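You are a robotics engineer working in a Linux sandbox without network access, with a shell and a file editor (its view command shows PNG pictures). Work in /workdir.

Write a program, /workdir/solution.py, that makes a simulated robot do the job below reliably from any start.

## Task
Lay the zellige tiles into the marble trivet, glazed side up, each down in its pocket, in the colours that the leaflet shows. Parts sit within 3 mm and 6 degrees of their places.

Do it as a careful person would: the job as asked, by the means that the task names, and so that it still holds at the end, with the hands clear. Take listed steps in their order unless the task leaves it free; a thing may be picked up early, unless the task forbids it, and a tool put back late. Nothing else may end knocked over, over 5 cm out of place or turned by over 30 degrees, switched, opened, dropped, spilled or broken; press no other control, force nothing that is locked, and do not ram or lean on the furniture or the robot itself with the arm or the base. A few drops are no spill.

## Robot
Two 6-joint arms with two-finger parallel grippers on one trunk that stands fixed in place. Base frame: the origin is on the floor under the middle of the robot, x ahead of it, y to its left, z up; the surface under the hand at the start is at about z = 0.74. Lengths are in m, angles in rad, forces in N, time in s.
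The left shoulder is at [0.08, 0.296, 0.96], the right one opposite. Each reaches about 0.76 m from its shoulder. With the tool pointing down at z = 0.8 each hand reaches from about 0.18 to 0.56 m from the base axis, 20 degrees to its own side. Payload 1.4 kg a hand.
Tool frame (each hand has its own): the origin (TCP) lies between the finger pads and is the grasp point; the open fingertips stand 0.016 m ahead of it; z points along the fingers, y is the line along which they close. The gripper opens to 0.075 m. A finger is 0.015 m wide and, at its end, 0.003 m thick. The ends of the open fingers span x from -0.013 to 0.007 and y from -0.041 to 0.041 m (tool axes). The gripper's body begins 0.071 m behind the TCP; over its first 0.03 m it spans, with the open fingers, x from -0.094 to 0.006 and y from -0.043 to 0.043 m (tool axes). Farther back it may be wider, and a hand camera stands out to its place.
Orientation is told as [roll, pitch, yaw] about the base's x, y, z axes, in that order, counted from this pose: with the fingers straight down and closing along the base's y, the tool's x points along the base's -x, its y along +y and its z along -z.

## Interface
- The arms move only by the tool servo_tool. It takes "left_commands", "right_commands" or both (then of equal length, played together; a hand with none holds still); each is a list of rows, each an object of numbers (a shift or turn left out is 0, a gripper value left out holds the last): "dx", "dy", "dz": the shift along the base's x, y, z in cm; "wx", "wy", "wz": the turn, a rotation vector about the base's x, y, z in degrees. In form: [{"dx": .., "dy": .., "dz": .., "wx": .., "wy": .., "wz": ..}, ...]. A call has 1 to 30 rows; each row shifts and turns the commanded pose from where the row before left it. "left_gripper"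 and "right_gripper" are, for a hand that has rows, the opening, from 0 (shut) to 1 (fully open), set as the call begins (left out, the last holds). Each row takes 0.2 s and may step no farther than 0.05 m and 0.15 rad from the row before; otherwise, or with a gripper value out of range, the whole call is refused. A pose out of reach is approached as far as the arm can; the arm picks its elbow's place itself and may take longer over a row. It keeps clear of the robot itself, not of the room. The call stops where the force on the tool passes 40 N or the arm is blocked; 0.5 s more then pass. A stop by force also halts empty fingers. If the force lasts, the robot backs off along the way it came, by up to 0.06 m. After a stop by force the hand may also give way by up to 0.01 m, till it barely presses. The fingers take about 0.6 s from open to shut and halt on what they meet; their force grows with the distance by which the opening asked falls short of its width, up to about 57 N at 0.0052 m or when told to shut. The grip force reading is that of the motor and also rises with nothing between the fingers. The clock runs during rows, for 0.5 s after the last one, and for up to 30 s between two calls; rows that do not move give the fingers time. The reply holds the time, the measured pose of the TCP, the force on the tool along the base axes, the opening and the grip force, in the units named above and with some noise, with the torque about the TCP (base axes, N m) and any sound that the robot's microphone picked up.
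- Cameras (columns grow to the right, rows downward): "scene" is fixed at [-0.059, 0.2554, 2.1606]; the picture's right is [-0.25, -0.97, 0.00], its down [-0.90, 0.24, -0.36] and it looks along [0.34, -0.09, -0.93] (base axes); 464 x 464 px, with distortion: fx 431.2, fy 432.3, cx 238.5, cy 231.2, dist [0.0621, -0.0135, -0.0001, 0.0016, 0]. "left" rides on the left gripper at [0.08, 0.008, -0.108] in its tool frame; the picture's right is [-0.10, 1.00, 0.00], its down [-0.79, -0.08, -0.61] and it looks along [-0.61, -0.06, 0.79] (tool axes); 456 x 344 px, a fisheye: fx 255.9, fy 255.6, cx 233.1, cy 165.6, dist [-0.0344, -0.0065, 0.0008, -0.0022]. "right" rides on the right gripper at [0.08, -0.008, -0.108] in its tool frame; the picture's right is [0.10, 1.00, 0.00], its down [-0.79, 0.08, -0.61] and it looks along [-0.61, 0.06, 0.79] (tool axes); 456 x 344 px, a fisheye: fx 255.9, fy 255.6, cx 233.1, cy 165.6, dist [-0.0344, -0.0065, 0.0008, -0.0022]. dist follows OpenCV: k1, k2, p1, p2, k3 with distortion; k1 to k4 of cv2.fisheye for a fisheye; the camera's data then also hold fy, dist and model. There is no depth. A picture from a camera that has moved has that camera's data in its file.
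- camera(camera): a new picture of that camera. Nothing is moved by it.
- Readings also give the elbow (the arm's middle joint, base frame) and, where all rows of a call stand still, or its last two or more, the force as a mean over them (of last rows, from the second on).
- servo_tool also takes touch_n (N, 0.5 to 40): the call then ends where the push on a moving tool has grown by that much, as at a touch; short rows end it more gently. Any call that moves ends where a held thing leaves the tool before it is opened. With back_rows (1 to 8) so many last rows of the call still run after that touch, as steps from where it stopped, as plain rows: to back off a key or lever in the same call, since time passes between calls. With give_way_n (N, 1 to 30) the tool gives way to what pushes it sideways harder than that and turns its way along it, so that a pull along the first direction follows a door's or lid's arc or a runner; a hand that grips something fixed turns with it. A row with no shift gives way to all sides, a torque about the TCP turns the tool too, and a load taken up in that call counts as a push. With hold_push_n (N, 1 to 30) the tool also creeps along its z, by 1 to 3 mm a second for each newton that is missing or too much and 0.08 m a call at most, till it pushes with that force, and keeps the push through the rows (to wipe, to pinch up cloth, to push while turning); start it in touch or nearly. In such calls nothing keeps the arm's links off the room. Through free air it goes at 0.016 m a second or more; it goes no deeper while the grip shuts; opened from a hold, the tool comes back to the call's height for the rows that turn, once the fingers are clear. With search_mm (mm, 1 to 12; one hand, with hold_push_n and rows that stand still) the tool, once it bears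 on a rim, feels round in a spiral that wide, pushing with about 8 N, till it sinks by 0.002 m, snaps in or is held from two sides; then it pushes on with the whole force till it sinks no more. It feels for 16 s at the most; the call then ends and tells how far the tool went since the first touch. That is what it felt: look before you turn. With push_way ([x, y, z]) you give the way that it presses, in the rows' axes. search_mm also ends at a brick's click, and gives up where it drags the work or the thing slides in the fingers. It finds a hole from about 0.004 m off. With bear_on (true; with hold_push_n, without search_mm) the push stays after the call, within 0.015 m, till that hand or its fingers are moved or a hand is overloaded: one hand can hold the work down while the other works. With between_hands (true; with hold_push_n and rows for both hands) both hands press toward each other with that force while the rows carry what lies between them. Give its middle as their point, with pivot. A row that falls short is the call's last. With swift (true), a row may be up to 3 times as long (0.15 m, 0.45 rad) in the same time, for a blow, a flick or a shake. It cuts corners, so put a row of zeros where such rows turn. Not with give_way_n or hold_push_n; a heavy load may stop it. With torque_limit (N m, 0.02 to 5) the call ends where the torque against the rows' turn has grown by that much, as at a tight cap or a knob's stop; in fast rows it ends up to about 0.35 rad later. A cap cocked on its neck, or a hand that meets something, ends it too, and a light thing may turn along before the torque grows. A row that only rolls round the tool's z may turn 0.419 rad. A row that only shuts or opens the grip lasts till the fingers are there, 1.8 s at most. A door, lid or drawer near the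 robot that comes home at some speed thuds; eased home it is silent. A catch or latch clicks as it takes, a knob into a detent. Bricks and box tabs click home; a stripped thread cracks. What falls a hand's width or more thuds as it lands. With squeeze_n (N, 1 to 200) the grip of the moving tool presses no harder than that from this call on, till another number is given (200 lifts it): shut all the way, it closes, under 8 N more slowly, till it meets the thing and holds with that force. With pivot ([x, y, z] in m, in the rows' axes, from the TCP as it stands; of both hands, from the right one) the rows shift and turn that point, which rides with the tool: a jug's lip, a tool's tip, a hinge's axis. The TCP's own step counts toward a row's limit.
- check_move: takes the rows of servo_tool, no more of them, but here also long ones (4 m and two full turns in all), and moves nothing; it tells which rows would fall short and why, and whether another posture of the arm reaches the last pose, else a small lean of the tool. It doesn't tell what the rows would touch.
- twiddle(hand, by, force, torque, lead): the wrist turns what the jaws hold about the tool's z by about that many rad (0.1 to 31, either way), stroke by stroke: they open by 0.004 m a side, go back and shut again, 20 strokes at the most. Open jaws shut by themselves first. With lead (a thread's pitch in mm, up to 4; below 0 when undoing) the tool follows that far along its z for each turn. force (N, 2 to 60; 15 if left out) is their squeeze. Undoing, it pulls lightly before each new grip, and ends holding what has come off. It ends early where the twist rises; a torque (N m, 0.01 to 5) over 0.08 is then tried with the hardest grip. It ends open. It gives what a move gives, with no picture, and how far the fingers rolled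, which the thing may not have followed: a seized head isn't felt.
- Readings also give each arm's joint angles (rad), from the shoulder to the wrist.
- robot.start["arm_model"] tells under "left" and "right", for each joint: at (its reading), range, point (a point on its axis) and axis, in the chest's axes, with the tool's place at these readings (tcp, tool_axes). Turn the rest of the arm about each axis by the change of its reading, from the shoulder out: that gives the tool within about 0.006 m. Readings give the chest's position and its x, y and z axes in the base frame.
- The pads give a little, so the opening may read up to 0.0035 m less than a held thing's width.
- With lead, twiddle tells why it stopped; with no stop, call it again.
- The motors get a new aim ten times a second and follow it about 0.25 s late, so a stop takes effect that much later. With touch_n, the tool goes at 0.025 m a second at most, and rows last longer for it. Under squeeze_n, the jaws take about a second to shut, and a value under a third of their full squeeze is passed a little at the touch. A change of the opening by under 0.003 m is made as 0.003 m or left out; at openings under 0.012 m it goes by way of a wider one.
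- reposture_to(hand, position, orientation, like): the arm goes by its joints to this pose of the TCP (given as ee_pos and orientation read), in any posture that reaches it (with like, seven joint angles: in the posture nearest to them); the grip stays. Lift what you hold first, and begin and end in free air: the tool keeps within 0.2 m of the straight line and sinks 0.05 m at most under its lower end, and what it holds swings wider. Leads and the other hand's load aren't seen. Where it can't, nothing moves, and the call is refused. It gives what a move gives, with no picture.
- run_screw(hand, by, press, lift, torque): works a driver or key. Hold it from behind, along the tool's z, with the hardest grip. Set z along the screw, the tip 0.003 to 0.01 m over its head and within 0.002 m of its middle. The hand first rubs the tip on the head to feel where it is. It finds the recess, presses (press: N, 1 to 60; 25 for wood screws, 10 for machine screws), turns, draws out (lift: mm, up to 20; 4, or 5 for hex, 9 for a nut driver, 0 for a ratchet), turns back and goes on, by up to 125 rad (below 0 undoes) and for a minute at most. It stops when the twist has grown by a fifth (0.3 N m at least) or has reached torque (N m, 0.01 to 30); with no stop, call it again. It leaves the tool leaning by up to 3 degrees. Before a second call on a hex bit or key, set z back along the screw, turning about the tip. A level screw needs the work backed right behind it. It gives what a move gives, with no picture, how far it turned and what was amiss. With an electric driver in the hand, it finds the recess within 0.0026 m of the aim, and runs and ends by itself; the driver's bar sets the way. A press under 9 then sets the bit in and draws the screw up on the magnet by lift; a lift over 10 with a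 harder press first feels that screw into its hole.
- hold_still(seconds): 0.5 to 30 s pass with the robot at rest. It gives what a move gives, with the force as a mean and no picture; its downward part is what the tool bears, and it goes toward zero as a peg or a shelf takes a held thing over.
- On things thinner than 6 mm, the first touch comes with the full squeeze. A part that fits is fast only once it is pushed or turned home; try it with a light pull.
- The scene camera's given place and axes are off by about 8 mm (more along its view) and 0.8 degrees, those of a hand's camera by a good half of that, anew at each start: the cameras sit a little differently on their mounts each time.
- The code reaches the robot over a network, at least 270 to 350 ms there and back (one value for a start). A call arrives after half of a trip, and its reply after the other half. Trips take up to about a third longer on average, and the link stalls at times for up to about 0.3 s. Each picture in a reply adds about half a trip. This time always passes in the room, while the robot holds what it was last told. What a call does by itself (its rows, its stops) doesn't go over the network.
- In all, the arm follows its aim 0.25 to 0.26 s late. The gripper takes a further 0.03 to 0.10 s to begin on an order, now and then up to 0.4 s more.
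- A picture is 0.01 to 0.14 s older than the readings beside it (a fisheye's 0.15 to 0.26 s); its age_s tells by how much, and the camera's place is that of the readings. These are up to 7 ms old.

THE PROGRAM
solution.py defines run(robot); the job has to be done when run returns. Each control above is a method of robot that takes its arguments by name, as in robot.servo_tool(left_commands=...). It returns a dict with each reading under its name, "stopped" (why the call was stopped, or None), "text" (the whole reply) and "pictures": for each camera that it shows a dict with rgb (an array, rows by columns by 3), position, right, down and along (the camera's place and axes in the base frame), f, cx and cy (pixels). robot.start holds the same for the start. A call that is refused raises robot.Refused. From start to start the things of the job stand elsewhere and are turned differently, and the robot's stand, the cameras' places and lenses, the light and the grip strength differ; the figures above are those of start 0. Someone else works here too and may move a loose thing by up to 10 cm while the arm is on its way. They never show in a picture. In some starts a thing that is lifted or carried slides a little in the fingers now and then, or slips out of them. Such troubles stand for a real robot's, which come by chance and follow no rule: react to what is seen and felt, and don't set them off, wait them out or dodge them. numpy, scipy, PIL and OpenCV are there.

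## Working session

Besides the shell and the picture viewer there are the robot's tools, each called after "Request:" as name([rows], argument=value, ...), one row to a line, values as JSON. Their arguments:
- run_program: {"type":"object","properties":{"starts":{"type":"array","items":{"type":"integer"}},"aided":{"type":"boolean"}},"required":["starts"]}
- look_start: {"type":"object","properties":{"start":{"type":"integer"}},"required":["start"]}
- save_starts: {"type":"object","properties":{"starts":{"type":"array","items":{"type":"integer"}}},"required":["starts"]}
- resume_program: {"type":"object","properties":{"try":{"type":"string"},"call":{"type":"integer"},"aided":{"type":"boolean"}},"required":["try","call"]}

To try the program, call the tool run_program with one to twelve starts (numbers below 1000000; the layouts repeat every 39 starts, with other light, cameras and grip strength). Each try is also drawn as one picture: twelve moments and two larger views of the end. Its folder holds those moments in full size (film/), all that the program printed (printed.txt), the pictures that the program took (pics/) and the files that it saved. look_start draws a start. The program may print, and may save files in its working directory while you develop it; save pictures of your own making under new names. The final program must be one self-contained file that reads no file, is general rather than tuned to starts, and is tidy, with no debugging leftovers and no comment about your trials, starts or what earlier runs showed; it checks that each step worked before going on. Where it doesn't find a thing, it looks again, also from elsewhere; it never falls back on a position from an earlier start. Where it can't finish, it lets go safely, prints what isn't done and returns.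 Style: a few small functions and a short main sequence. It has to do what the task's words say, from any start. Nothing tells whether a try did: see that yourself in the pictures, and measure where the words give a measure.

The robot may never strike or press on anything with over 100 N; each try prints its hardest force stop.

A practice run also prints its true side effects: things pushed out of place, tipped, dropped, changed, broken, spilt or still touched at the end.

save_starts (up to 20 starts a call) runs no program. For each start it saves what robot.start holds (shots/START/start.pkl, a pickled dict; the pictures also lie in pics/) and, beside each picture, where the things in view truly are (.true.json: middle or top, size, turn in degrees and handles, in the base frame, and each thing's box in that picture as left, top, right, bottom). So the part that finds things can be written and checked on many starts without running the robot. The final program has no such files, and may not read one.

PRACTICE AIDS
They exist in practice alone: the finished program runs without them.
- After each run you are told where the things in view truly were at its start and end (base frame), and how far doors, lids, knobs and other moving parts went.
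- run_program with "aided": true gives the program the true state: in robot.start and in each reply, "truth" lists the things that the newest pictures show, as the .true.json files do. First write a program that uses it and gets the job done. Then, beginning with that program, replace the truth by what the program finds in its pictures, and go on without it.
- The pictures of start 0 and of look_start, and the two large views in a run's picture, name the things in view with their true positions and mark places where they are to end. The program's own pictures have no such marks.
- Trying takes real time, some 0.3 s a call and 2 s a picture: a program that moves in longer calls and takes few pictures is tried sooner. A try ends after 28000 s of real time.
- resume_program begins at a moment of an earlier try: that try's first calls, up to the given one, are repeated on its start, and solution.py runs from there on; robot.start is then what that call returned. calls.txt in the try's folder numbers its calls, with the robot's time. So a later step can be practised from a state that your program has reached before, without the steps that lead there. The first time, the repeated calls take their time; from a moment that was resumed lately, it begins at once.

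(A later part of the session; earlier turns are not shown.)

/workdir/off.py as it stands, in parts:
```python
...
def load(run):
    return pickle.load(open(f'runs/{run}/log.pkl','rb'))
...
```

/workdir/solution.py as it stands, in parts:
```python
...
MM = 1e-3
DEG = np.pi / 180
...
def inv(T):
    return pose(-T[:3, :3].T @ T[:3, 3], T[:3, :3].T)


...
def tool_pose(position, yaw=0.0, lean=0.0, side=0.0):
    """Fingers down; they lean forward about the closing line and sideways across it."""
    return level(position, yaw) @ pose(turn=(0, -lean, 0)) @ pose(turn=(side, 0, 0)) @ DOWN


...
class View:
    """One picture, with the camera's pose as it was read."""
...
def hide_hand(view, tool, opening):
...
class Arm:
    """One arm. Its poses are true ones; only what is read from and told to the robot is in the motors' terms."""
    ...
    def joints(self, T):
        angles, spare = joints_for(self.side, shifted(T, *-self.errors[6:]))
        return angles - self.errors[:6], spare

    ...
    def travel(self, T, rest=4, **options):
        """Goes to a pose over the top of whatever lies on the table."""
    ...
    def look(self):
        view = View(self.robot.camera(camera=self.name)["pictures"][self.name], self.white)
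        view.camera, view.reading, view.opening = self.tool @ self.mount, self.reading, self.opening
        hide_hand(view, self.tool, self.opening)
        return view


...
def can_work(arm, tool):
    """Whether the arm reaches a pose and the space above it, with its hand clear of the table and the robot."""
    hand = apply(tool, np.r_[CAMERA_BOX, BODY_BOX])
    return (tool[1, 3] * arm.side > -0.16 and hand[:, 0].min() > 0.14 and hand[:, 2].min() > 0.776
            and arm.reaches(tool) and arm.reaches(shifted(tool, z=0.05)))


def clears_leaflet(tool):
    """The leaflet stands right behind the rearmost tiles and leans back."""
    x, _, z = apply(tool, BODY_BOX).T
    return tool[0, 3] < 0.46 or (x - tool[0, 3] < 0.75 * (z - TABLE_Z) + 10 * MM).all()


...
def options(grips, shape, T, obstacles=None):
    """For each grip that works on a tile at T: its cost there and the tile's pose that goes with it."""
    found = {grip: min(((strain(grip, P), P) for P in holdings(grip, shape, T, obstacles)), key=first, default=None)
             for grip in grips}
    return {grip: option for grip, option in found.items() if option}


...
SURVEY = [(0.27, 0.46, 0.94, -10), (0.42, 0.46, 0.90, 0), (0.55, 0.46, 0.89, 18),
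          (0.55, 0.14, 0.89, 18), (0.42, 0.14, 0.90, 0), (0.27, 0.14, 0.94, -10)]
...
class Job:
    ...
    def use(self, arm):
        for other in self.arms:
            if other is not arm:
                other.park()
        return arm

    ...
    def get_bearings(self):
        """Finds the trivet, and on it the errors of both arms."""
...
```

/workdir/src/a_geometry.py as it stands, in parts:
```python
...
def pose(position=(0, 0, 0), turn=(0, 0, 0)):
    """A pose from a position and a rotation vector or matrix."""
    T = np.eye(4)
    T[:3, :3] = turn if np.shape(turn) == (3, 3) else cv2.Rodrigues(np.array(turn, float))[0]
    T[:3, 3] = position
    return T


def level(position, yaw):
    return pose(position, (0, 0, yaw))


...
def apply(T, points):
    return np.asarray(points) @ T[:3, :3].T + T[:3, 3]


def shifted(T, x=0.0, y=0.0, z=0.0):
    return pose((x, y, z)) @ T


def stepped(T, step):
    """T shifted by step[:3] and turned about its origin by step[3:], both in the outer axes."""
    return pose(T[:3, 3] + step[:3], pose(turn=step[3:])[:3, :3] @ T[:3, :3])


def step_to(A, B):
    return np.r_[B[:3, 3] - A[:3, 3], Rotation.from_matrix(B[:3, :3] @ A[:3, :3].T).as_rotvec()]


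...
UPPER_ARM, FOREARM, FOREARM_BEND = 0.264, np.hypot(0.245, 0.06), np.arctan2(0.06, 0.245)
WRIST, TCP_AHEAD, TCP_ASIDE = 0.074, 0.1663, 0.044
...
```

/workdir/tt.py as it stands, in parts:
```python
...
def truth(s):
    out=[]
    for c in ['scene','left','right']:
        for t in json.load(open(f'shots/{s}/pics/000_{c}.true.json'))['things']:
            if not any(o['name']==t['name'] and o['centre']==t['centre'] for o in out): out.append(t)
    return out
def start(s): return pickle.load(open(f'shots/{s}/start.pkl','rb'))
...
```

```bash
cd /workdir && cat src/e_plan.py src/f_job.py
```

```text
# ---------------------------------------------------------------- choosing grips

# The ways to hold each shape: the hand's heading on the tile, and the width between the fingers there.
HOLDS = {"petal": [(0, 30 * MM)], "diamond": [(32.2 * DEG, 28.8 * MM), (-32.2 * DEG, 28.8 * MM)],
         "large star": [(22.5 * DEG, 49 * MM)], "small star": [(22.5 * DEG, 37 * MM)]}
LEANS = np.array([0, 10, 20, 27, 34, 40]) * DEG
BITE = 7.5 * MM  # how far the fingers reach down a tile's sides


def tips_at(position, yaw, lean):
    """The tool pose that brings the lowest corners of the fingers down to a point."""
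    return level(position, yaw) @ tool_pose(np.array([7, 0, 7]) * MM * np.sin(lean), 0, lean) @ pose(-TIP)


class Grip:
    def __init__(self, arm, heading, width, lean):
        self.arm, self.width, self.lean = arm, width, lean
        self.hold = tips_at((0, 0, -BITE), heading, lean)  # the tool in the tile's frame
        self.cost = (abs(lean - 8 * DEG) / (20 * DEG)) ** 3


def can_work(arm, tool):
    """Whether the arm reaches a pose and the space above it, with its hand clear of the table and the robot."""
    hand = apply(tool, np.r_[CAMERA_BOX, BODY_BOX])
    return (tool[1, 3] * arm.side > -0.16 and hand[:, 0].min() > 0.14 and hand[:, 2].min() > 0.776
            and arm.reaches(tool) and arm.reaches(shifted(tool, z=0.05)))


def clears_leaflet(tool):
    """The leaflet stands right behind the rearmost tiles and leans back."""
    x, _, z = apply(tool, BODY_BOX).T
    return tool[0, 3] < 0.46 or (x - tool[0, 3] < 0.75 * (z - TABLE_Z) + 10 * MM).all()


def room_for_fingers(tool, width, obstacles):
    """The least gap between the backs of the gripping fingers and any of these points."""
    x, y, z = apply(inv(tool), obstacles).T
    up = TIP[2] - z
    beside = (up > -2 * MM) & (x < 10 * MM) & (x > -9 * MM - 0.8 * up)
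    return np.min(abs(y[beside]) - width / 2 - 2.6 * MM - 0.14 * up[beside], initial=1)


def top_points(shape, T):
    return apply(T, np.concatenate([TILE_EDGES[shape][:, 0], 0.6 * TILE_EDGES[shape][::2, 0]]))


def holdings(grip, shape, T, obstacles=None):
    """The looks-alike poses of a tile at T in which this grip works."""
    poses = [P for P in alike(shape, T) if can_work(grip.arm, P @ grip.hold)]
    return poses if obstacles is None else [
        P for P in poses if clears_leaflet(P @ grip.hold) and room_for_fingers(P @ grip.hold, grip.width, obstacles) > 3 * MM]


def strain(grip, T):
    """How near the arm comes to the ends of its reach and of its wrist's roll."""
    angles = grip.arm.joints(T @ grip.hold)[0]
    return 2 * max(0, 0.8 - angles[2]) + 0.1 * angles[5] ** 2 + 0.3 * angles[4] ** 2


def options(grips, shape, T, obstacles=None):
    """For each grip that works on a tile at T: its cost there and the tile's pose that goes with it."""
    found = {grip: min(((strain(grip, P), P) for P in holdings(grip, shape, T, obstacles)), key=first, default=None)
             for grip in grips}
    return {grip: option for grip, option in found.items() if option}


def first(row):
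    return row[0]


# ---------------------------------------------------------------- handling one tile

def pick(grip, tile, obstacles):
    """Looks at the tile from close by and takes it. Returns its pose in the tool's frame."""
    arm, planned = grip.arm, tile.pose
    gap = np.clip(room_for_fingers(planned @ grip.hold, grip.width, obstacles) / 2, 2.5 * MM, 6 * MM)
    arm.travel(planned @ pose((0, 0, 35 * MM)) @ grip.hold, opening=grip.width + 2 * gap)
    tile.pose, share = fit_tile([arm.look()], tile, (10, 6, 3, 2),
                                near_to(planned, (2 * MM, 2 * MM, 0.2 * MM), (0.3 * DEG, 0.3 * DEG, 5 * DEG)))
    if share < 0.55 or apart(tile.pose, planned) > 8 * MM:
        raise Trouble(f"the {tile.colour} {tile.shape} is not where it was")
    arm.home_in(tile.pose @ pose((0, 0, 12 * MM)) @ grip.hold, 1.5 * MM)
    arm.home_in(tile.pose @ grip.hold, 1.5 * MM)
    x, _, z = (inv(arm.tool) @ tile.pose)[:3, 3]
    arm.follow([], rest=6, opening=0, squeeze_n=20)
    arm.rise()
    check_grip(grip)
    return pose((x, 0, z), inv(grip.hold)[:3, :3])


def check_grip(grip):
    if abs(grip.arm.opening + 0.7 * MM - grip.width) > 3 * MM:
        raise Trouble(f"the {grip.arm.name} hand does not hold its tile")


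def pose_in_hand(view, arm, tile, held):
    """Where the tile sits between the fingers now; they leave it free only to slide and to pitch."""
    tool = arm.tool

    def prior(T):
        return step_to(held, inv(tool) @ T) / (0.4 * MM, 0.2 * MM, 0.4 * MM, 0.3 * DEG, 0.8 * DEG, 0.3 * DEG)

    T, share = fit_tile([view], Tile(tile.shape, tile.colour, tool @ held), (8, 5, 3, 2), prior)
    return inv(tool) @ T if share > 0.5 else held


def press_home(arm, tool):
    """Lowers the held tile to where it is laid and presses lightly. Returns how far it stays above."""
    arm.steer(shifted(tool, z=16 * MM))
    arm.home_in(shifted(tool, z=10 * MM), 0.8 * MM)
    arm.follow(arm.line(shifted(arm.aim, z=-15 * MM), 3 * MM), rest=2)
    return arm.tool[2, 3] - tool[2, 3]


def let_go(arm, gap=3 * MM):
    arm.follow(arm.line(shifted(arm.tool, z=-MM)))
    arm.follow([], rest=3, opening=arm.opening + 2 * gap)
    arm.rise(rest=3)


def lies_in(T, seat):
    return apart(T, seat) < 2.5 * MM and abs(T[2, 3] - seat[2, 3]) < 2.5 * MM and tilt_of(inv(seat) @ T) < 4 * DEG


# ---------------------------------------------------------------- the job

SURVEY = [(0.27, 0.46, 0.94, -10), (0.42, 0.46, 0.90, 0), (0.55, 0.46, 0.89, 18),
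          (0.55, 0.14, 0.89, 18), (0.42, 0.14, 0.90, 0), (0.27, 0.14, 0.94, -10)]
HANDLES = {"small star": 23 * MM, "diamond": 28 * MM}  # from a pocket's middle to that of the marble outside it
SPOTS = [(x, y) for x in (0.30, 0.26, 0.22) for y in (0, 0.08, -0.08, 0.15, -0.15, 0.24, -0.24, 0.4, -0.4, 0.5, -0.5)]


class Job:
    def __init__(self, robot):
        self.arms = [Arm(robot, "left"), Arm(robot, "right")]
        self.pockets, self.tiles, self.trivet = all_pockets(), [], None
        self.grips = {shape: [Grip(arm, *hold, lean) for arm in self.arms for hold in holds for lean in LEANS]
                      for shape, holds in HOLDS.items()}

    def use(self, arm):
        for other in self.arms:
            if other is not arm:
                other.park()
        return arm

    def empty(self):
        return [pocket for pocket in self.pockets if not pocket.filled]

    def obstacles(self, but=None):
        points = [top_points(tile.shape, tile.pose) for tile in self.tiles if tile is not but]
        points += [top_points(p.shape, self.trivet @ p.seat) for p in self.pockets if p.filled]
        return np.concatenate(points + [apply(self.trivet, polygon_edges(lifted(RIM), 4 * MM)[:, 0])])

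    def get_bearings(self):
        """Finds the trivet, and on it the errors of both arms."""
        for arm in self.arms:
            arm.reset(arm.parked)
        for x, arm in itertools.product((0.38, 0.45, 0.3), self.arms):
            self.use(arm).travel(tool_pose((x, 0.1 * arm.side, 0.94), -20 * DEG * arm.side, 10 * DEG))
            trivet, share = find_trivet(arm.look(), self.pockets)
            if share > 0.75:
                self.trivet = calibrate({arm: study_trivet(self.use(arm), trivet) for arm in self.arms}, trivet)
                return
        raise Trouble("the trivet was not found")

    def survey(self):
        """Looks over the whole worktop for the trivet and the tiles."""
        views = []
        for arm in self.arms:
            for x, y, z, lean in SURVEY:
                self.use(arm).travel(tool_pose((x, y * arm.side, z), 0, lean * DEG), rest=5, opening=14 * MM)
                views.append(arm.look())
        self.locate_trivet(best_views(views, self.trivet[:3, 3]))
        self.tiles = []
        for colour, spot in glaze_spots(views):
            tile, share = identify(best_views(views, spot), colour, lying_at(spot))
            self.sort_in(tile, share)

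    def sort_in(self, tile, share):
        """Notes a tile that was seen as laid or as loose."""
        local = inv(self.trivet) @ tile.pose
        on_trivet = cv2.pointPolygonTest(np.float32(RIM), local[:2, 3].tolist(), False) > 0
        height = tile.pose[2, 3] - (TRIVET_Z + PROUD if on_trivet else TABLE_Z + THICK)
        if share < 0.55 or not -4 * MM < height < 25 * MM or any(apart(tile.pose, t.pose) < 15 * MM for t in self.tiles):
            return
        for pocket in self.pockets:
            if (pocket.shape, pocket.colour) == (tile.shape, tile.colour) and apart(local, pocket.seat) < 12 * MM:
                pocket.filled = lies_in(local, pocket.seat)
                if pocket.filled:
                    return
        if tilt_of(tile.pose) < 4 * DEG:
            tile.pose = level(tile.pose[:3, 3], yaw_of(tile.pose))
        self.tiles.append(tile)

    def locate_trivet(self, views):
        T, share = fit_trivet(views, self.trivet, self.pockets, (8, 5, 3, 2.5))
        if share < 0.6:
            guesses = [guess @ turn for guess in trivet_guesses(views[0]) for turn in (np.eye(4), level((0, 0, 0), np.pi))]
            T, share = max((fit_trivet(views, guess, self.pockets, (8, 5, 3, 2.5)) for guess in guesses), key=lambda f: f[1])
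        if share < 0.5:
            raise Trouble("the trivet was not found again")
        self.trivet = level((*T[:2, 3], TRIVET_Z), yaw_of(T))

    def lean_needed(self, trivet, pocket):
        return min((g.lean for g in options(self.grips[pocket.shape], pocket.shape, trivet @ pocket.seat)), default=np.pi)

    def pinch(self, arm, shift):
        """A pose in which the arm holds the marble between an empty pocket and the rim, as far to its side as can be."""
        seats = [self.trivet @ p.seat @ pose((HANDLES[p.shape], 0, -PROUD - 6 * MM)) for p in self.empty()
                 if p.shape == "small star" or p.colour == "yellow" and abs(p.seat[0, 3]) < MM]
        for seat in sorted(seats, key=lambda T: -arm.side * np.sin(yaw_of(T)))[:1]:
            for lean in LEANS:
                tool = tips_at(seat[:3, 3], yaw_of(seat) - arm.side * np.pi / 2, lean)
                if can_work(arm, tool) and can_work(arm, shifted(tool, *shift)):
                    return tool
        raise Trouble("the trivet cannot be taken hold of")

    def slide_trivet(self, goal):
        """Both hands take some of the trivet's weight and slide it."""
        shift = (goal - self.trivet)[:2, 3]
        holds = {arm: self.pinch(arm, shift) for arm in self.arms}
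        self.use(None)
        for arm, tool in holds.items():
            arm.travel(shifted(tool, z=20 * MM), opening=40 * MM)
            arm.home_in(shifted(tool, z=10 * MM), 1.5 * MM)
            arm.home_in(tool, 1.5 * MM)
            arm.follow([], rest=5, opening=0, squeeze_n=200)
        lift = [(0, 0, 7 * MM), (0, 0, 14 * MM)] + [(*shift * s, 14 * MM) for s in np.linspace(0, 1, 8)]
        play({arm: [shifted(arm.aim, *d) for d in lift] for arm in self.arms}, rest=3)
        play({arm: [arm.tool] for arm in self.arms}, rest=2)
        play({arm: [] for arm in self.arms}, rest=3, opening=32 * MM)
        self.trivet = shifted(self.trivet, *np.mean([(arm.tool - holds[arm])[:2, 3] for arm in self.arms], 0))
        for arm in self.arms:
            arm.rise(0.85, rest=4)
        self.locate_trivet([arm.look() for arm in self.arms])

    def lay(self, grip, tile, seat, pocket):
        """Takes a tile to its pocket and sees that it lies in it."""
        arm = self.use(grip.arm)
        held = pick(grip, tile, self.obstacles(tile))
        self.tiles.remove(tile)
        for _ in range(3):
            arm.travel(shifted(self.trivet @ seat, z=28 * MM) @ inv(held))
            check_grip(grip)
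            view = arm.look()
            held = pose_in_hand(view, arm, tile, held)
            view.hide(apply(arm.tool @ held, np.concatenate([lifted(OUTLINE[tile.shape] * 1.1, z) for z in (0, -THICK)])))
            if press_home(arm, self.trivet_in(view) @ seat @ inv(held)) < 2 * MM:
                break
        let_go(arm)
        view = arm.look()
        goal = self.trivet_in(view) @ seat
        T, share = fit_tile([view], Tile(tile.shape, tile.colour, goal), (8, 5, 3, 2), near_to(goal, 0.7 * MM, 1.5 * DEG))
        pocket.filled = share > 0.5 and lies_in(T, goal)
        if not pocket.filled:
            raise Trouble(f"the {pocket.name} does not lie in its pocket")

    def trivet_in(self, view):
        """The trivet's pose as this close view shows it."""
        T, share = fit_trivet([view], self.trivet, self.pockets, (6, 4, 2.5, 2), near_to(self.trivet, 0.5 * MM, 0.05 * DEG))
        if share < 0.45:
            raise Trouble("the trivet is not where it was")
        return T

    def set_down(self, grip, tile, spot):
        """Moves a tile to a free spot on the table, to take it anew from there."""
        arm = self.use(grip.arm)
        held = pick(grip, tile, self.obstacles(tile))
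        arm.travel(shifted(spot, z=28 * MM) @ inv(held))
        check_grip(grip)
        held = pose_in_hand(arm.look(), arm, tile, held)
        arm.steer(shifted(spot, z=8 * MM) @ inv(held))
        arm.steer(shifted(spot, z=-3 * MM) @ inv(held))
        T = arm.tool @ held
        tile.pose = level((*T[:2, 3], spot[2, 3]), yaw_of(T))
        let_go(arm)

    def next_move(self, pockets):
        """Lays a tile into one of these pockets, all of one kind, or moves a tile to where that can be done."""
        shape, colour = pockets[0].shape, pockets[0].colour
        grips = self.grips[shape]
        takes = {tile: options(grips, shape, tile.pose, self.obstacles(tile))
                 for tile in self.tiles if (tile.shape, tile.colour) == (shape, colour)}
        puts = {pocket: options(grips, shape, self.trivet @ pocket.seat) for pocket in pockets}
        pocket = min(pockets, key=lambda p: (not puts[p], len(puts[p])))
        moves = [(grip.cost + take[grip][0] + put[0], grip, tile, put[1])
                 for tile, take in takes.items() for grip, put in puts[pocket].items() if grip in take]
        if moves:
            _, grip, tile, seat = min(moves, key=first)
            tile.pose = takes[tile][grip][1]
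            return self.lay(grip, tile, inv(self.trivet) @ seat, pocket)
        detours = [row for tile, take in takes.items() for row in self.detours(tile, take, puts[pocket])]
        if not detours:
            raise Trouble(f"no tile can be brought to the {pocket.name}")
        _, grip, tile, spot = min(detours, key=first)
        tile.pose = takes[tile][grip][1]
        self.set_down(grip, tile, spot)

    def detours(self, tile, takes, puts):
        """Free spots where one grip can leave the tile and another one, fit for the pocket, can take it."""
        obstacles = self.obstacles(tile)
        for x, y in SPOTS:
            if np.hypot(*(obstacles[:, :2] - (x, y)).T).min() > 55 * MM and self.off_trivet((x, y)):
                for yaw in np.arange(0, SYMMETRY[tile.shape] - 0.01, 22.5 * DEG):
                    spot = level((x, y, TABLE_Z + THICK), yaw)
                    leave, take = (options(grips, tile.shape, spot) for grips in (takes, puts))
                    if leave and take:
                        grip = min(leave, key=lambda g: g.cost + takes[g][0] + leave[g][0])
                        cost = min(g.cost + puts[g][0] + take[g][0] for g in take)
                        yield cost + grip.cost + takes[grip][0] + leave[grip][0], grip, tile, leave[grip][1]

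    def off_trivet(self, point):
        return cv2.pointPolygonTest(np.float32(RIM), apply(inv(self.trivet), (*point, 0))[:2].tolist(), False) < 0

    def fill(self, pockets):
        """Fills pockets kind by kind; after any trouble it looks over everything again."""
        for shape, colour, _, _ in LEAFLET:
            for _ in range(14):
                todo = [p for p in pockets if not p.filled and (p.shape, p.colour) == (shape, colour)]
                if not todo:
                    break
                try:
                    self.next_move(todo)
                except Trouble as trouble:
                    print("Looking again:", trouble)
                    self.survey()


def run(robot):
    job = Job(robot)
    job.get_bearings()
    job.survey()
    if max(job.lean_needed(job.trivet, pocket) for pocket in job.pockets) > 20 * DEG:
        job.slide_trivet(shifted(job.trivet, x=-43 * MM))
    job.fill(job.pockets)
    job.survey()
    job.use(None)
    print("Not laid:", [pocket.name for pocket in job.empty()])
```

```bash
cd /workdir && cat dev.py mk.sh lib.py off.py tt.py cal6.py
```

```text
# ================= development hooks
import pickle, time, traceback
np.set_printoptions(precision=1, suppress=True, linewidth=200)
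U = np.array([1e3] * 3 + [1 / DEG] * 3)
LOG, VIEWS, STATE = [], [], {}
_out = open('trace.txt', 'w')
def say(*a): print(*a, file=_out, flush=True)
def wrapfn(owner, name, after=None, before=None):
    f = owner[name] if isinstance(owner, dict) else getattr(owner, name)
    def g(*a, **k):
        c = before(*a, **k) if before else None
        r = f(*a, **k)
        if after: after(r, c, *a, **k)
        return r
    owner.__setitem__(name, g) if isinstance(owner, dict) else setattr(owner, name, g)
def _look(v, c, arm):
    v.index = len(VIEWS)
    VIEWS.append(dict(lens=v.lens, camera=v.camera, tool=arm.tool, opening=arm.opening, white=arm.white, side=arm.side, reading=arm.reading,
                      truth=arm.reply.get('truth'), t=arm.reply['time']))
wrapfn(Arm, 'look', _look)
def P(T): return f"{T[:3,3]*1e3} y{yaw_of(T)/DEG:.0f} t{tilt_of(T)/DEG:.0f}"
def _fit(r, c, views, tile, reaches, prior):
    who = traceback.extract_stack()[-3].name
    if who != 'identify':
        LOG.append(dict(kind=who, views=[v.index for v in views], shape=tile.shape, colour=tile.colour, guess=tile.pose, T=r[0], share=r[1]))
        say(f'    {who} v{views[0].index} {r[1]:.2f}', step_to(tile.pose, r[0]) * U)
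wrapfn(globals(), 'fit_tile', _fit)
def _tr(r, c, job, view):
    LOG.append(dict(kind='trivet', views=[view.index], guess=job.trivet, T=r, filled=[p.filled for p in job.pockets]))
def _ft(r, c, views, T, *a, **k):
    if traceback.extract_stack()[-3].name in ('trivet_in', 'locate_trivet'): say(f'    trivet {r[1]:.2f}', step_to(T, r[0]) * U)
wrapfn(Job, 'trivet_in', _tr); wrapfn(globals(), 'fit_trivet', _ft)
def _ph(r, c, arm, tool): say('    press', step_to(tool, arm.tool) * U, 'F', np.array(arm.reply[arm.name + '_contact_force']), f'w{arm.opening*1e3:.1f}')
wrapfn(globals(), 'press_home', _ph)
def _lay(job, grip, tile, seat, pocket=None):
    say(f"t={grip.arm.reply['time']:.0f} call {STATE['calls']} {grip.arm.name} lean {grip.lean/DEG:.0f} {tile.colour} {tile.shape} {P(tile.pose)} ->", pocket.name if pocket else P(seat))
wrapfn(Job, 'lay', None, _lay); wrapfn(Job, 'set_down', None, _lay)
def _si(r, c, job, tile, share):
    k = 'loose' if tile in job.tiles else 'laid' if sum(p.filled for p in job.pockets) and any(p.filled and p.colour == tile.colour and apart(job.trivet @ p.seat, tile.pose) < .003 for p in job.pockets) else 'NO'
    say(f'      seen {k} {tile.colour} {tile.shape} {P(tile.pose)} {share:.2f}')
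wrapfn(Job, 'sort_in', _si)
def _sv(r, c, job):
    LOG.append(dict(kind='survey', views=list(range(c, len(VIEWS))), trivet=job.trivet, filled=[p.filled for p in job.pockets], tiles=[vars(t).copy() for t in job.tiles]))
    say('survey: loose', len(job.tiles), 'laid', 19 - len(job.empty()), 'trivet', P(job.trivet), 'call', STATE['calls'])
wrapfn(Job, 'survey', _sv, lambda job, *a, **k: len(VIEWS))
wrapfn(Job, 'slide_trivet', lambda r, c, job, goal: say('slid', P(c), '->', P(job.trivet)), lambda job, goal: job.trivet)
wrapfn(Job, 'get_bearings', lambda r, c, job: say('bearings', P(job.trivet), [np.r_[a.errors[:6] / DEG, a.errors[6:] * 1e3] for a in job.arms]))
_T = Trouble.__init__
def _ti(self, *a): _T(self, *a); say('!! TROUBLE', *a, 'call', STATE['calls'])
Trouble.__init__ = _ti
class Counted:
    def __init__(s, r): s._r = r; s.start = r.start; s.Refused = r.Refused; STATE['calls'] = 0
    def __getattr__(s, n):
        f = getattr(s._r, n)
        def g(**k): STATE['calls'] += 1; return f(**k)
        return g
_run = run
def run(robot):
    try: _run(Counted(robot))
    finally: pickle.dump((LOG, VIEWS), open('log.pkl', 'wb'))
cd /workdir; cat src/*.py dev.py > solution.py; python3 -c "import ast;ast.parse(open('solution.py').read())"; python3 -m pyflakes solution.py 2>/dev/null; true
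import glob as _g, os as _o
exec(''.join(open(f).read() for f in sorted(_g.glob(_o.path.dirname(_o.path.abspath(__file__))+'/src/*.py'))))
np.set_printoptions(precision=3,suppress=True,linewidth=170)
from lib import *
import pickle
U=np.array([1e3]*3+[1/DEG]*3)
np.set_printoptions(precision=1,suppress=True,linewidth=200)
def load(run):
    return pickle.load(open(f'runs/{run}/log.pkl','rb'))
def mkview(d):
    v=View(d['lens'],d['white']); v.camera=d['camera']; v.reading=d['reading']; v.opening=d['opening']; hide_hand(v,d['tool'],d['opening']); v.d=d; return v
def P(T): return f"{T[:3,3]*1e3} y{yaw_of(T)/DEG:.0f} t{tilt_of(T)/DEG:.0f}"
def crop(v,shape,Ts,size=70,k=4,img=None,gain=1):
    c=v.pixels(Ts[0][:3,3]); img=v.lens['rgb'] if img is None else img
    M=np.array([[k,0,k*(size/2-c[0])],[0,k,k*(size/2-c[1])]]); im=cv2.warpAffine(np.clip(np.float32(img)*gain,0,255).astype(np.uint8),M,(size*k,size*k),flags=cv2.INTER_CUBIC)
    if im.ndim==2: im=np.dstack([im]*3)
    for T,col in zip(Ts,[(255,255,255),(255,0,255),(0,255,255)]):
        for p in (v.pixels(apply(T,silhouette(shape,T,v)[:,0]))-c+size/2)*k: cv2.circle(im,(int(round(p[0])),int(round(p[1]))),1,col,-1)
    return im
def sheet(ims,n,f='v/a.png'):
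    ims=list(ims); ims+=[ims[0]*0]*(-len(ims)%n); cv2.imwrite(f,np.vstack([np.hstack(ims[i:i+n]) for i in range(0,len(ims),n)])[...,::-1])
import json, pickle, numpy as np
def truth(s):
    out=[]
    for c in ['scene','left','right']:
        for t in json.load(open(f'shots/{s}/pics/000_{c}.true.json'))['things']:
            if not any(o['name']==t['name'] and o['centre']==t['centre'] for o in out): out.append(t)
    return out
def start(s): return pickle.load(open(f'shots/{s}/start.pkl','rb'))
if __name__=='__main__':
    names={}
    for s in range(39):
        T=truth(s); d=start(s)
        tr=[t for t in T if 'trivet' in t['name']]
        for t in T: names.setdefault(t['name'],set()).add((tuple(t['size']),t['tilt'],tuple(t['foot_top_z'])))
        P=np.array([t['centre'] for t in T if 'tile' in t['name']])
        print(s,len(T),[(t['centre'],t['yaw']) for t in tr],P.min(0)[:2],P.max(0)[:2],d['left_ee_pos'],d['right_ee_pos'],d['chest position'])
    for k,v in names.items(): print(k,v)
from off import *
import sys
D=pickle.load(open('cal5.pkl','rb'))
G=dict(off=6,mount=6,yaw=1,scale=1,sag=4,const=3,hand=3,tilt=2,gain=6,links=3,cam=3,grav=4)
def torques(side,q):
    T1=level((0.06,0.3*side,0.96),q[0])@pose((0.02,0,0),(0,q[1],0)); T2=T1@pose((0,0,UPPER_ARM),(0,q[2],0)); T3=T2@pose((-.06,0,.245),(0,q[3],0)); T4=T3@pose((0,0,WRIST),(-q[4],0,0)); T5=T4@pose(turn=(0,0,q[5]))
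    M=[(1.3,apply(T1,(0,0,.13))),(1.0,apply(T2,(-.05,0,.12))),(.45,apply(T3,(0,0,.06))),(1.0,apply(T5,(0.01,0,.07)))]
    return np.array([sum(np.cross(c-T[:3,3],(0,0,-9.8*m))@ax for m,c in M[k:]) for k,(T,ax) in enumerate([(T1,T1[:3,1]),(T2,T2[:3,1]),(T3,T3[:3,1]),(T4,-T4[:3,0])])])
def fit(d,side,groups):
    n=sum(G[g] for g in groups); TQ=[torques(side,q) for q,T in d['obs']]
    def un(p):
        o={g:np.zeros(k) for g,k in G.items()}; i=0
        for g in groups: o[g]=p[i:i+G[g]]; i+=G[g]
        return o
    def res(p):
        o=un(p); m=stepped(d['mount'],o['mount']*[.1,.1,.1,1,1,1]+np.r_[0,0,0,o['cam']]); W=stepped(d['W'],np.r_[0,0,0,0,0,o['yaw']]); R=[]
        B=pose((.06,.3*side,.96),(*o['tilt'],0))@pose((-.06,-.3*side,-.96))
        for (q,T),tq in zip(d['obs'],TQ):
            T=T.copy(); T[:3,3]*=1+o['scale']
            P=shifted(B@tool_for(side,q+o['off']+np.r_[0,o['sag']*tq+o['grav']*np.tanh(tq/.05),0]+o['gain']*q),*o['const']*.1)
            R.append(step_to(W,P@pose(turn=o['hand'])@m@T)*U)
        return np.array(R)
    r=least_squares(lambda p:np.r_[(res(p)*[1,1,1,4,4,4]).ravel(),p*20],np.zeros(n),max_nfev=8)
    return res(r.x),un(r.x)
np.set_printoptions(precision=2)
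for groups in sys.argv[1:]:
    groups=groups.split(','); F=[fit(d,side,groups) for (s,side),d in D.items()]
    print(groups,np.sqrt((np.concatenate([f[0] for f in F])**2).mean(0)).round(2))
    g=groups[-1]; A=np.array([f[1][g]*100 for f in F]); print('    L',A[::2].mean(0),A[::2].std(0),' R',A[1::2].mean(0),A[1::2].std(0))
```

```bash
cd /workdir && cat cal5.py && time python3 cal6.py off,const,hand,tilt off,const,hand,tilt,sag off,const,hand,tilt,sag,scale off,const,hand,scale,sag off,const,hand,tilt,scale,grav off,const,hand,tilt,sag,scale,grav off,const,hand,tilt,sag,scale,gain
```

```text
from off import *
from tt import truth
D={}
for run,s in (('014_start2',2),('014_start10',10)):
    LOG,V=load(run); sv=[l for l in LOG if l['kind']=='survey'][0]; W=sv['trivet']
    t=[t for t in truth(s) if 'trivet' in t['name']][0]; W0=level(np.array(t['centre'])+(0,0,.01),t['yaw']*DEG+np.pi)
    for side in (1,-1):
        last=[d for d in V[:25] if d['side']==side][-1]; mount=inv(last['tool'])@last['camera']; obs=[]
        for i,d in enumerate(V[:25]):
            if d['side']!=side: continue
            v=mkview(d); T,sh=find_trivet(v,all_pockets()) if i<13 else fit_trivet([v],W,all_pockets(),(8,6,4,2,1.5))
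            if abs(wrap(yaw_of(T)-yaw_of(W)))>2: T=T@level((0,0,0),np.pi)
            if sh>.8: obs.append((joints_for(side,d['reading'])[0],inv(v.camera)@T))
        D[s,side]=dict(obs=obs,mount=mount,W=W0)
OUT=pickle.load(open('cal.pkl','rb'))
for (s,side),d in OUT.items():
    obs=[]
    for l in d['L']:
        v=View(l['pic']); v.camera=l['view'].camera; hide_hand(v,v.camera@inv(d['mount']),l['opening'])
        T,sh=fit_trivet([v],d['W'],all_pockets(),(8,6,4,2,1.5))
        if sh>.9 and len(match_edges(v,v.grey,np.concatenate(POCKET_EDGES),T,1.5)[1])>150: obs.append((joints_for(side,l['reading'])[0],inv(v.camera)@T))
    D[s,side]=dict(obs=obs,mount=d['mount'],W=d['W'])
pickle.dump(D,open('cal5.pkl','wb'))
print([len(d['obs']) for d in D.values()])
['off', 'const', 'hand', 'tilt'] [1.41 1.09 0.96 0.14 0.17 0.13]
    L [ 0.28 -1.45] [0.27 0.44]  R [-0.54 -1.42] [0.52 0.72]
['off', 'const', 'hand', 'tilt', 'sag'] [0.9  0.93 0.66 0.12 0.12 0.13]
    L [0.06 0.07 0.85 1.28] [0.05 0.14 0.28 0.61]  R [0.13 0.41 0.82 2.23] [0.03 0.33 0.21 0.36]
['off', 'const', 'hand', 'tilt', 'sag', 'scale'] [0.81 0.93 0.6  0.11 0.12 0.13]
    L [0.33] [0.17]  R [0.47] [0.21]
['off', 'const', 'hand', 'scale', 'sag'] [0.91 1.08 0.92 0.23 0.28 0.15]
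    L [0.03 0.21 0.89 2.18] [0.06 0.11 0.27 0.74]  R [0.09 0.66 0.62 4.1 ] [0.04 0.47 0.24 1.61]
['off', 'const', 'hand', 'tilt', 'scale', 'grav'] [0.9  1.   0.68 0.11 0.14 0.13]
    L [ 0.85 -0.01  0.31  0.18] [0.19 0.4  0.1  0.09]  R [0.59 0.56 0.5  0.31] [0.3  0.41 0.18 0.09]
['off', 'const', 'hand', 'tilt', 'sag', 'scale', 'grav'] [0.77 0.9  0.58 0.11 0.12 0.13]
    L [ 0.5  -0.17  0.11  0.18] [0.41 0.57 0.04 0.19]  R [-0.15 -0.84  0.1   0.23] [0.36 0.84 0.11 0.24]
['off', 'const', 'hand', 'tilt', 'sag', 'scale', 'gain'] [0.75 0.88 0.57 0.1  0.11 0.13]
    L [-0.1  -0.12 -0.04 -0.09 -0.83  0.04] [0.25 1.07 0.28 0.7  0.81 0.1 ]  R [ 0.04 -0.98 -0.41 -0.22 -2.37  0.02] [0.19 1.11 0.4  0.48 1.4  0.12]
real	0m22.561s
user	0m22.113s
sys	0m0.069s
```

```bash
cd /workdir && df -h . | tail -1 && ls runs/014_start2 runs/014_start2/pics | head -20 && python3 - <<'E'
from tt import *
d=start(0); m=d['arm_model']
import pprint
for j in m['left']['joints'] if 'joints' in m['left'] else m['left']: print(j)
print({k:v for k,v in m['left'].items() if k!='joints'})
n=0
for s in range(39):
    for t in truth(s):
        if 'tile' in t['name'] and (t['tilt']>3 or t['centre'][2]>0.758): print(s,t['name'],t['centre'],t['yaw'],t['tilt'],t['foot_top_z'])
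print(truth(0)[0])
E
```

```text
/dev/vda        252G  2.4G   79G   3% /
runs/014_start2:
calls.txt
film
film.png
log.pkl
pics
printed.txt
solution.py
trace.txt

runs/014_start2/pics:
000_left.json
000_left.png
000_right.json
000_right.png
000_scene.json
000_scene.png
005_left.json
005_left.png
008_left.json
at
range
point
axis
slides
tcp
tool_axes
{'at': [0.18309, 0.10193, 0.0, 1.6256, 1.40691, 1.57254, 0.17558], 'range': [[-2.58309, 3.01942], [-1.53589, 2.05949], [0.0, 0.0], [0.03491, 3.05433], [-1.53589, 1.53589], [0.03491, 3.10669], [-2.05949, 2.05949]], 'point': [[0.06, 0.3, -0.0409], [0.0797, 0.2963, 0.0], [0.0797, 0.2963, 0.0], [0.1061, 0.2914, 0.2626], [0.3532, 0.2457, 0.2837], [0.3926, 0.2384, 0.21], [0.354, 0.2456, 0.1744]], 'axis': [[0.0, 0.0, -1.0], [0.1821, 0.9833, 0.0], [0.0, 0.0, 0.0], [0.1821, 0.9833, 0.0], [0.1821, 0.9833, 0.0], [0.9833, -0.1821, 0.0073], [-0.0075, -0.0005, 1.0]], 'slides': [False, False, False, False, False, False, False], 'tcp': [0.311, 0.246, 0.0431], 'tool_axes': [[-0.9999, 0.0076, -0.0075], [0.0076, 1.0, 0.0005], [0.0075, 0.0005, -1.0]]}
1 petal tile [0.404, 0.51, 0.754] -57.0 16 [0.737, 0.77]
4 petal tile [0.403, 0.52, 0.754] 19.0 12 [0.738, 0.77]
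6 petal tile [0.405, 0.561, 0.755] 11.0 12 [0.739, 0.77]
6 petal tile [0.396, -0.195, 0.753] 1.0 9 [0.739, 0.767]
8 petal tile [0.341, 0.282, 0.753] 34.0 13 [0.737, 0.768]
10 diamond tile [0.393, 0.346, 0.753] 1.0 10 [0.739, 0.766]
10 petal tile [0.385, 0.264, 0.752] 178.0 8 [0.74, 0.765]
11 petal tile [0.363, 0.492, 0.756] -180.0 15 [0.739, 0.773]
11 diamond tile [0.348, 0.386, 0.752] -131.0 19 [0.735, 0.77]
13 petal tile [0.359, 0.499, 0.755] 141.0 16 [0.737, 0.773]
14 petal tile [0.36, -0.309, 0.755] -56.0 22 [0.735, 0.775]
16 petal tile [0.354, -0.257, 0.754] 28.0 12 [0.738, 0.77]
17 petal tile [0.358, 0.48, 0.755] -35.0 15 [0.737, 0.772]
20 petal tile [0.361, 0.465, 0.756] -170.0 14 [0.739, 0.773]
21 petal tile [0.402, 0.412, 0.754] 11.0 11 [0.739, 0.769]
21 diamond tile [0.518, 0.338, 0.754] 140.0 24 [0.734, 0.775]
25 petal tile [0.358, 0.491, 0.755] -57.0 20 [0.736, 0.773]
25 petal tile [0.347, -0.273, 0.753] 154.0 10 [0.738, 0.768]
26 petal tile [0.344, 0.289, 0.753] -173.0 9 [0.739, 0.767]
28 petal tile [0.36, 0.364, 0.754] -90.0 36 [0.739, 0.77]
30 petal tile [0.404, 0.42, 0.754] -3.0 11 [0.739, 0.77]
30 petal tile [0.524, 0.129, 0.753] 36.0 14 [0.737, 0.769]
31 diamond tile [0.358, 0.303, 0.754] 88.0 25 [0.739, 0.769]
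32 diamond tile [0.352, 0.421, 0.752] -67.0 21 [0.734, 0.771]
33 petal tile [0.482, 0.216, 0.753] 107.0 9 [0.738, 0.767]
34 diamond tile [0.353, 0.397, 0.754] -7.0 14 [0.739, 0.769]
35 petal tile [0.411, 0.499, 0.756] 31.0 16 [0.737, 0.774]
37 diamond tile [0.346, 0.281, 0.754] -83.0 90 [0.726, 0.783]
38 petal tile [0.354, 0.575, 0.754] 167.0 12 [0.739, 0.77]
38 petal tile [0.353, 0.405, 0.754] -46.0 14 [0.737, 0.77]
{'name': 'marble trivet', 'centre': [0.51, 0.13, 0.75], 'size': [0.37, 0.276, 0.02], 'yaw': -78.0, 'tilt': 0, 'foot_top_z': [0.74, 0.76], 'box': [170, 173, 277, 264]}
```

```bash
cd /workdir && cat > cal7.py <<'E'
from off import *
import sys
D=pickle.load(open(sys.argv[1],'rb'))
G=dict(off=6,yaw=1,scale=1,sag=4,const=3,hand=3,tilt=2,gain=6,cam=3,grav=4,radial=1,upper=1,fore=1,wr=1,camt=3,links=3,sag1=1,lens=1,cyc=6,cys=6)
def frames(side,q,o=None):
    z=lambda k:o[k][0] if o else 0
    L=o['links']*.1 if o else np.zeros(3)
    T1=level((0.06,0.3*side,0.96),q[0])@pose(turn=(z('radial'),0,0))@pose((0.02,0,0),(0,q[1],0)); T2=T1@pose(turn=(0,0,z('upper')))@pose((0,0,UPPER_ARM+L[0]),(0,q[2],0)); T3=T2@pose(turn=(0,0,z('fore')))@pose((-.06,0,.245+L[1]),(0,q[3],0)); T4=T3@pose(turn=(0,0,z('wr')))@pose((0,0,WRIST+L[2]),(-q[4],0,0)); T5=T4@pose(turn=(0,0,q[5]))
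    return T1,T2,T3,T4,T5
def torques(side,q):
    T1,T2,T3,T4,T5=frames(side,q)
    M=[(1.3,apply(T1,(0,0,.13))),(1.0,apply(T2,(-.05,0,.12))),(.45,apply(T3,(0,0,.06))),(1.0,apply(T5,(0.01,0,.07)))]
    return np.array([sum(np.cross(c-T[:3,3],(0,0,-9.8*m))@ax for m,c in M[k:]) for k,(T,ax) in enumerate([(T1,T1[:3,1]),(T2,T2[:3,1]),(T3,T3[:3,1]),(T4,-T4[:3,0])])])
def fit(d,side,groups):
    n=sum(G[g] for g in groups); TQ=[torques(side,q) for q,T in d['obs']]
    def un(p):
        o={g:np.zeros(k) for g,k in G.items()}; i=0
        for g in groups: o[g]=p[i:i+G[g]]; i+=G[g]
        return o
    def res(p):
        o=un(p); m=stepped(d['mount'],np.r_[o['camt']*.1,o['cam']]); W=stepped(d['W'],np.r_[0,0,0,0,0,o['yaw']]); R=[]
        B=pose((.06,.3*side,.96),(*o['tilt'],0))@pose((-.06,-.3*side,-.96))
        for (q,T),tq in zip(d['obs'],TQ):
            T=T.copy(); T[:3,3]*=1+o['scale']
            P=shifted(B@frames(side,q+o['off']+np.r_[0,o['sag']*tq+o['grav']*np.tanh(tq/.05),0]+o['gain']*q+o['cyc']*np.cos(q)+o['cys']*np.sin(q),o)[4]@pose((TCP_ASIDE,0,TCP_AHEAD)),*o['const']*.1)
            R.append(step_to(W,P@pose(turn=o['hand'])@m@T)*U)
        return np.array(R)
    r=least_squares(lambda p:np.r_[(res(p)*[1,1,1,4,4,4]).ravel(),p*20],np.zeros(n),max_nfev=8)
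    return res(r.x),un(r.x)
np.set_printoptions(precision=2)
if __name__=='__main__':
  for groups in sys.argv[2:]:
    groups=groups.split(','); F=[fit(d,side,groups) for (s,side),d in D.items()]
    print(groups,np.sqrt((np.concatenate([f[0] for f in F])**2).mean(0)).round(2))
    g=groups[-1]; A=np.array([f[1][g]*100 for f in F]); print('    L',A[::2].mean(0),A[::2].std(0),' R',A[1::2].mean(0),A[1::2].std(0))
E
b=off,const,hand,scale,sag; python3 cal7.py cal5.pkl $b,radial $b,upper $b,fore $b,wr $b,camt $b,links $b,tilt,camt $b,tilt,links $b,tilt,radial $b,radial,upper,fore,wr; python3 -c "
import pickle;D=pickle.load(open('cal5.pkl','rb'));print([(k,len(d['obs'])) for k,d in D.items()])"
```

```text
['off', 'const', 'hand', 'scale', 'sag', 'radial'] [0.85 1.1  0.94 0.22 0.27 0.13]
    L [0.29] [0.36]  R [-0.85] [0.85]
['off', 'const', 'hand', 'scale', 'sag', 'upper'] [0.86 1.09 0.84 0.21 0.22 0.16]
    L [0.88] [0.35]  R [-1.] [0.45]
['off', 'const', 'hand', 'scale', 'sag', 'fore'] [0.9  1.02 0.91 0.23 0.27 0.14]
    L [-0.3] [0.29]  R [-0.17] [0.61]
['off', 'const', 'hand', 'scale', 'sag', 'wr'] [0.92 1.03 0.93 0.23 0.27 0.15]
    L [-0.56] [0.36]  R [0.59] [0.68]
['off', 'const', 'hand', 'scale', 'sag', 'camt'] [0.86 0.99 0.9  0.24 0.27 0.15]
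    L [0.6  0.31 0.6 ] [0.68 0.79 1.43]  R [1.2  0.48 0.23] [0.91 0.84 1.28]
['off', 'const', 'hand', 'scale', 'sag', 'links'] [0.86 1.02 0.89 0.24 0.26 0.15]
    L [-1.57 -1.39 -2.5 ] [0.93 1.46 1.43]  R [-1.73 -2.15 -2.07] [1.92 1.54 1.31]
['off', 'const', 'hand', 'scale', 'sag', 'tilt', 'camt'] [0.8  0.88 0.58 0.1  0.11 0.13]
    L [-0.2   0.25 -0.23] [0.44 0.79 1.55]  R [ 0.93  0.62 -0.12] [0.76 0.92 0.89]
['off', 'const', 'hand', 'scale', 'sag', 'tilt', 'links'] [0.79 0.91 0.58 0.11 0.11 0.13]
    L [-0.97  0.19 -1.46] [0.84 0.9  0.89]  R [-1.79 -1.1   0.15] [1.69 1.38 0.84]
['off', 'const', 'hand', 'scale', 'sag', 'tilt', 'radial'] [0.8  0.92 0.59 0.11 0.12 0.12]
    L [-0.18] [0.37]  R [-0.43] [0.55]
['off', 'const', 'hand', 'scale', 'sag', 'radial', 'upper', 'fore', 'wr'] [0.81 0.97 0.83 0.19 0.21 0.16]
    L [-0.36] [0.3]  R [0.73] [0.8]
[((2, 1), 13), ((2, -1), 11), ((10, 1), 13), ((10, -1), 12), ((1, 1), 13), ((1, -1), 14), ((6, 1), 15), ((6, -1), 15), ((20, 1), 14), ((20, -1), 14), ((33, 1), 15), ((33, -1), 15)]
```

```bash
cd /workdir && cat > collect.py <<'E'


import pickle, traceback
VIEWS, STATE = [], {'tag': 'find'}
def _look(self):
    reply = self.robot.camera(camera=self.name)
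    pic = reply["pictures"][self.name]
    view = View(pic, self.white)
    view.camera, view.reading, view.opening = self.tool @ self.mount, self.reading, self.opening
    hide_hand(view, self.tool, self.opening)
    lens = dict(pic); lens['rgb'] = cv2.imencode('.png', np.asarray(pic['rgb']))[1]
    VIEWS.append(dict(lens=lens, camera=view.camera, tool=self.tool, opening=self.opening, white=self.white, side=self.side, reading=self.reading, told=self.told,
                      truth=reply.get('truth'), t=reply['time'], tag=STATE['tag'], tile=STATE.get('tile'), force=self.reply[self.name + '_contact_force'], torque=self.reply[self.name + '_torque']))
    return view
Arm.look = _look
def run(robot):
    try:
        job = Job(robot)
        STATE['tag'] = 'cal'
        job.get_bearings()
        STATE['tag'] = 'survey'
        for arm in job.arms:
            for x, y, z, lean in SURVEY:
                job.use(arm).travel(tool_pose((x, y * arm.side, z), 0, lean * DEG), rest=5, opening=14 * MM)
                arm.look()
        things = {}
        for v in VIEWS[-12:]:
            for t in v['truth'] or []:
                if 'tile' in t['name']: things[tuple(t['centre'])] = t
        rng = np.random.default_rng(int(1e4 * abs(robot.start['left_ee_pos'][0])))
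        tiles = sorted(things.values(), key=lambda t: (t['tilt'] < 3, rng.random()))[:9]
        STATE['tag'] = 'close'
        for t in sorted(tiles, key=lambda t: t['centre'][1]):
            shape = 'petal' if 'petal' in t['name'] else 'diamond' if 'diamond' in t['name'] else 'large star'
            T = level(np.array(t['centre']) + (0, 0, 0.0085), t['yaw'] * DEG)
            opts = options([g for g in job.grips[shape] if g.arm.side * T[1, 3] > -0.05], shape, T, np.zeros((1, 3)))
            if not opts: continue
            grip = min(opts, key=lambda g: g.cost + opts[g][0] + 2 * rng.random())
            STATE['tile'] = t
            job.use(grip.arm).travel(opts[grip][1] @ pose((0, 0, 38 * MM)) @ grip.hold, opening=grip.width + 10 * MM)
            grip.arm.look()
        STATE['tag'], STATE['tile'] = 'wide', None
        for arm in job.arms[::-1]:
            spot, poses = job.trivet[:3, 3], []
            for _ in range(6000):
                T = tool_pose((rng.uniform(.22, .56), arm.side * rng.uniform(-.1, .5), rng.uniform(.85, .97)), rng.uniform(-2, 2), rng.uniform(-.1, .6), rng.uniform(-.3, .3))
                x, y, z = apply(inv(T @ arm.mount), spot)
                if 0 < z < .36 and -0.5 < y / z < 0.0 and abs(x / z) < 0.5 and can_work(arm, T) and clears_leaflet(shifted(T, z=-.05)): poses.append(T)
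            angles = np.array([arm.joints(T)[0] for T in poses]) * (2, 1, 1, 1, 1, .5)
            chosen = [int(np.argmin(angles[:, 0] * -arm.side))]
            while len(chosen) < 5: chosen.append(np.linalg.norm(angles[:, None] - angles[chosen], axis=2).min(1).argmax())
            for k in sorted(chosen, key=lambda k: angles[k, 5]):
                job.use(arm).travel(poses[k], rest=5, opening=45 * MM)
                arm.look()
    except Exception:
        print(traceback.format_exc()[-300:])
    pickle.dump(([], VIEWS), open('log.pkl', 'wb'))
E
cat src/*.py collect.py > solution.py
```

```text
(no output)
```

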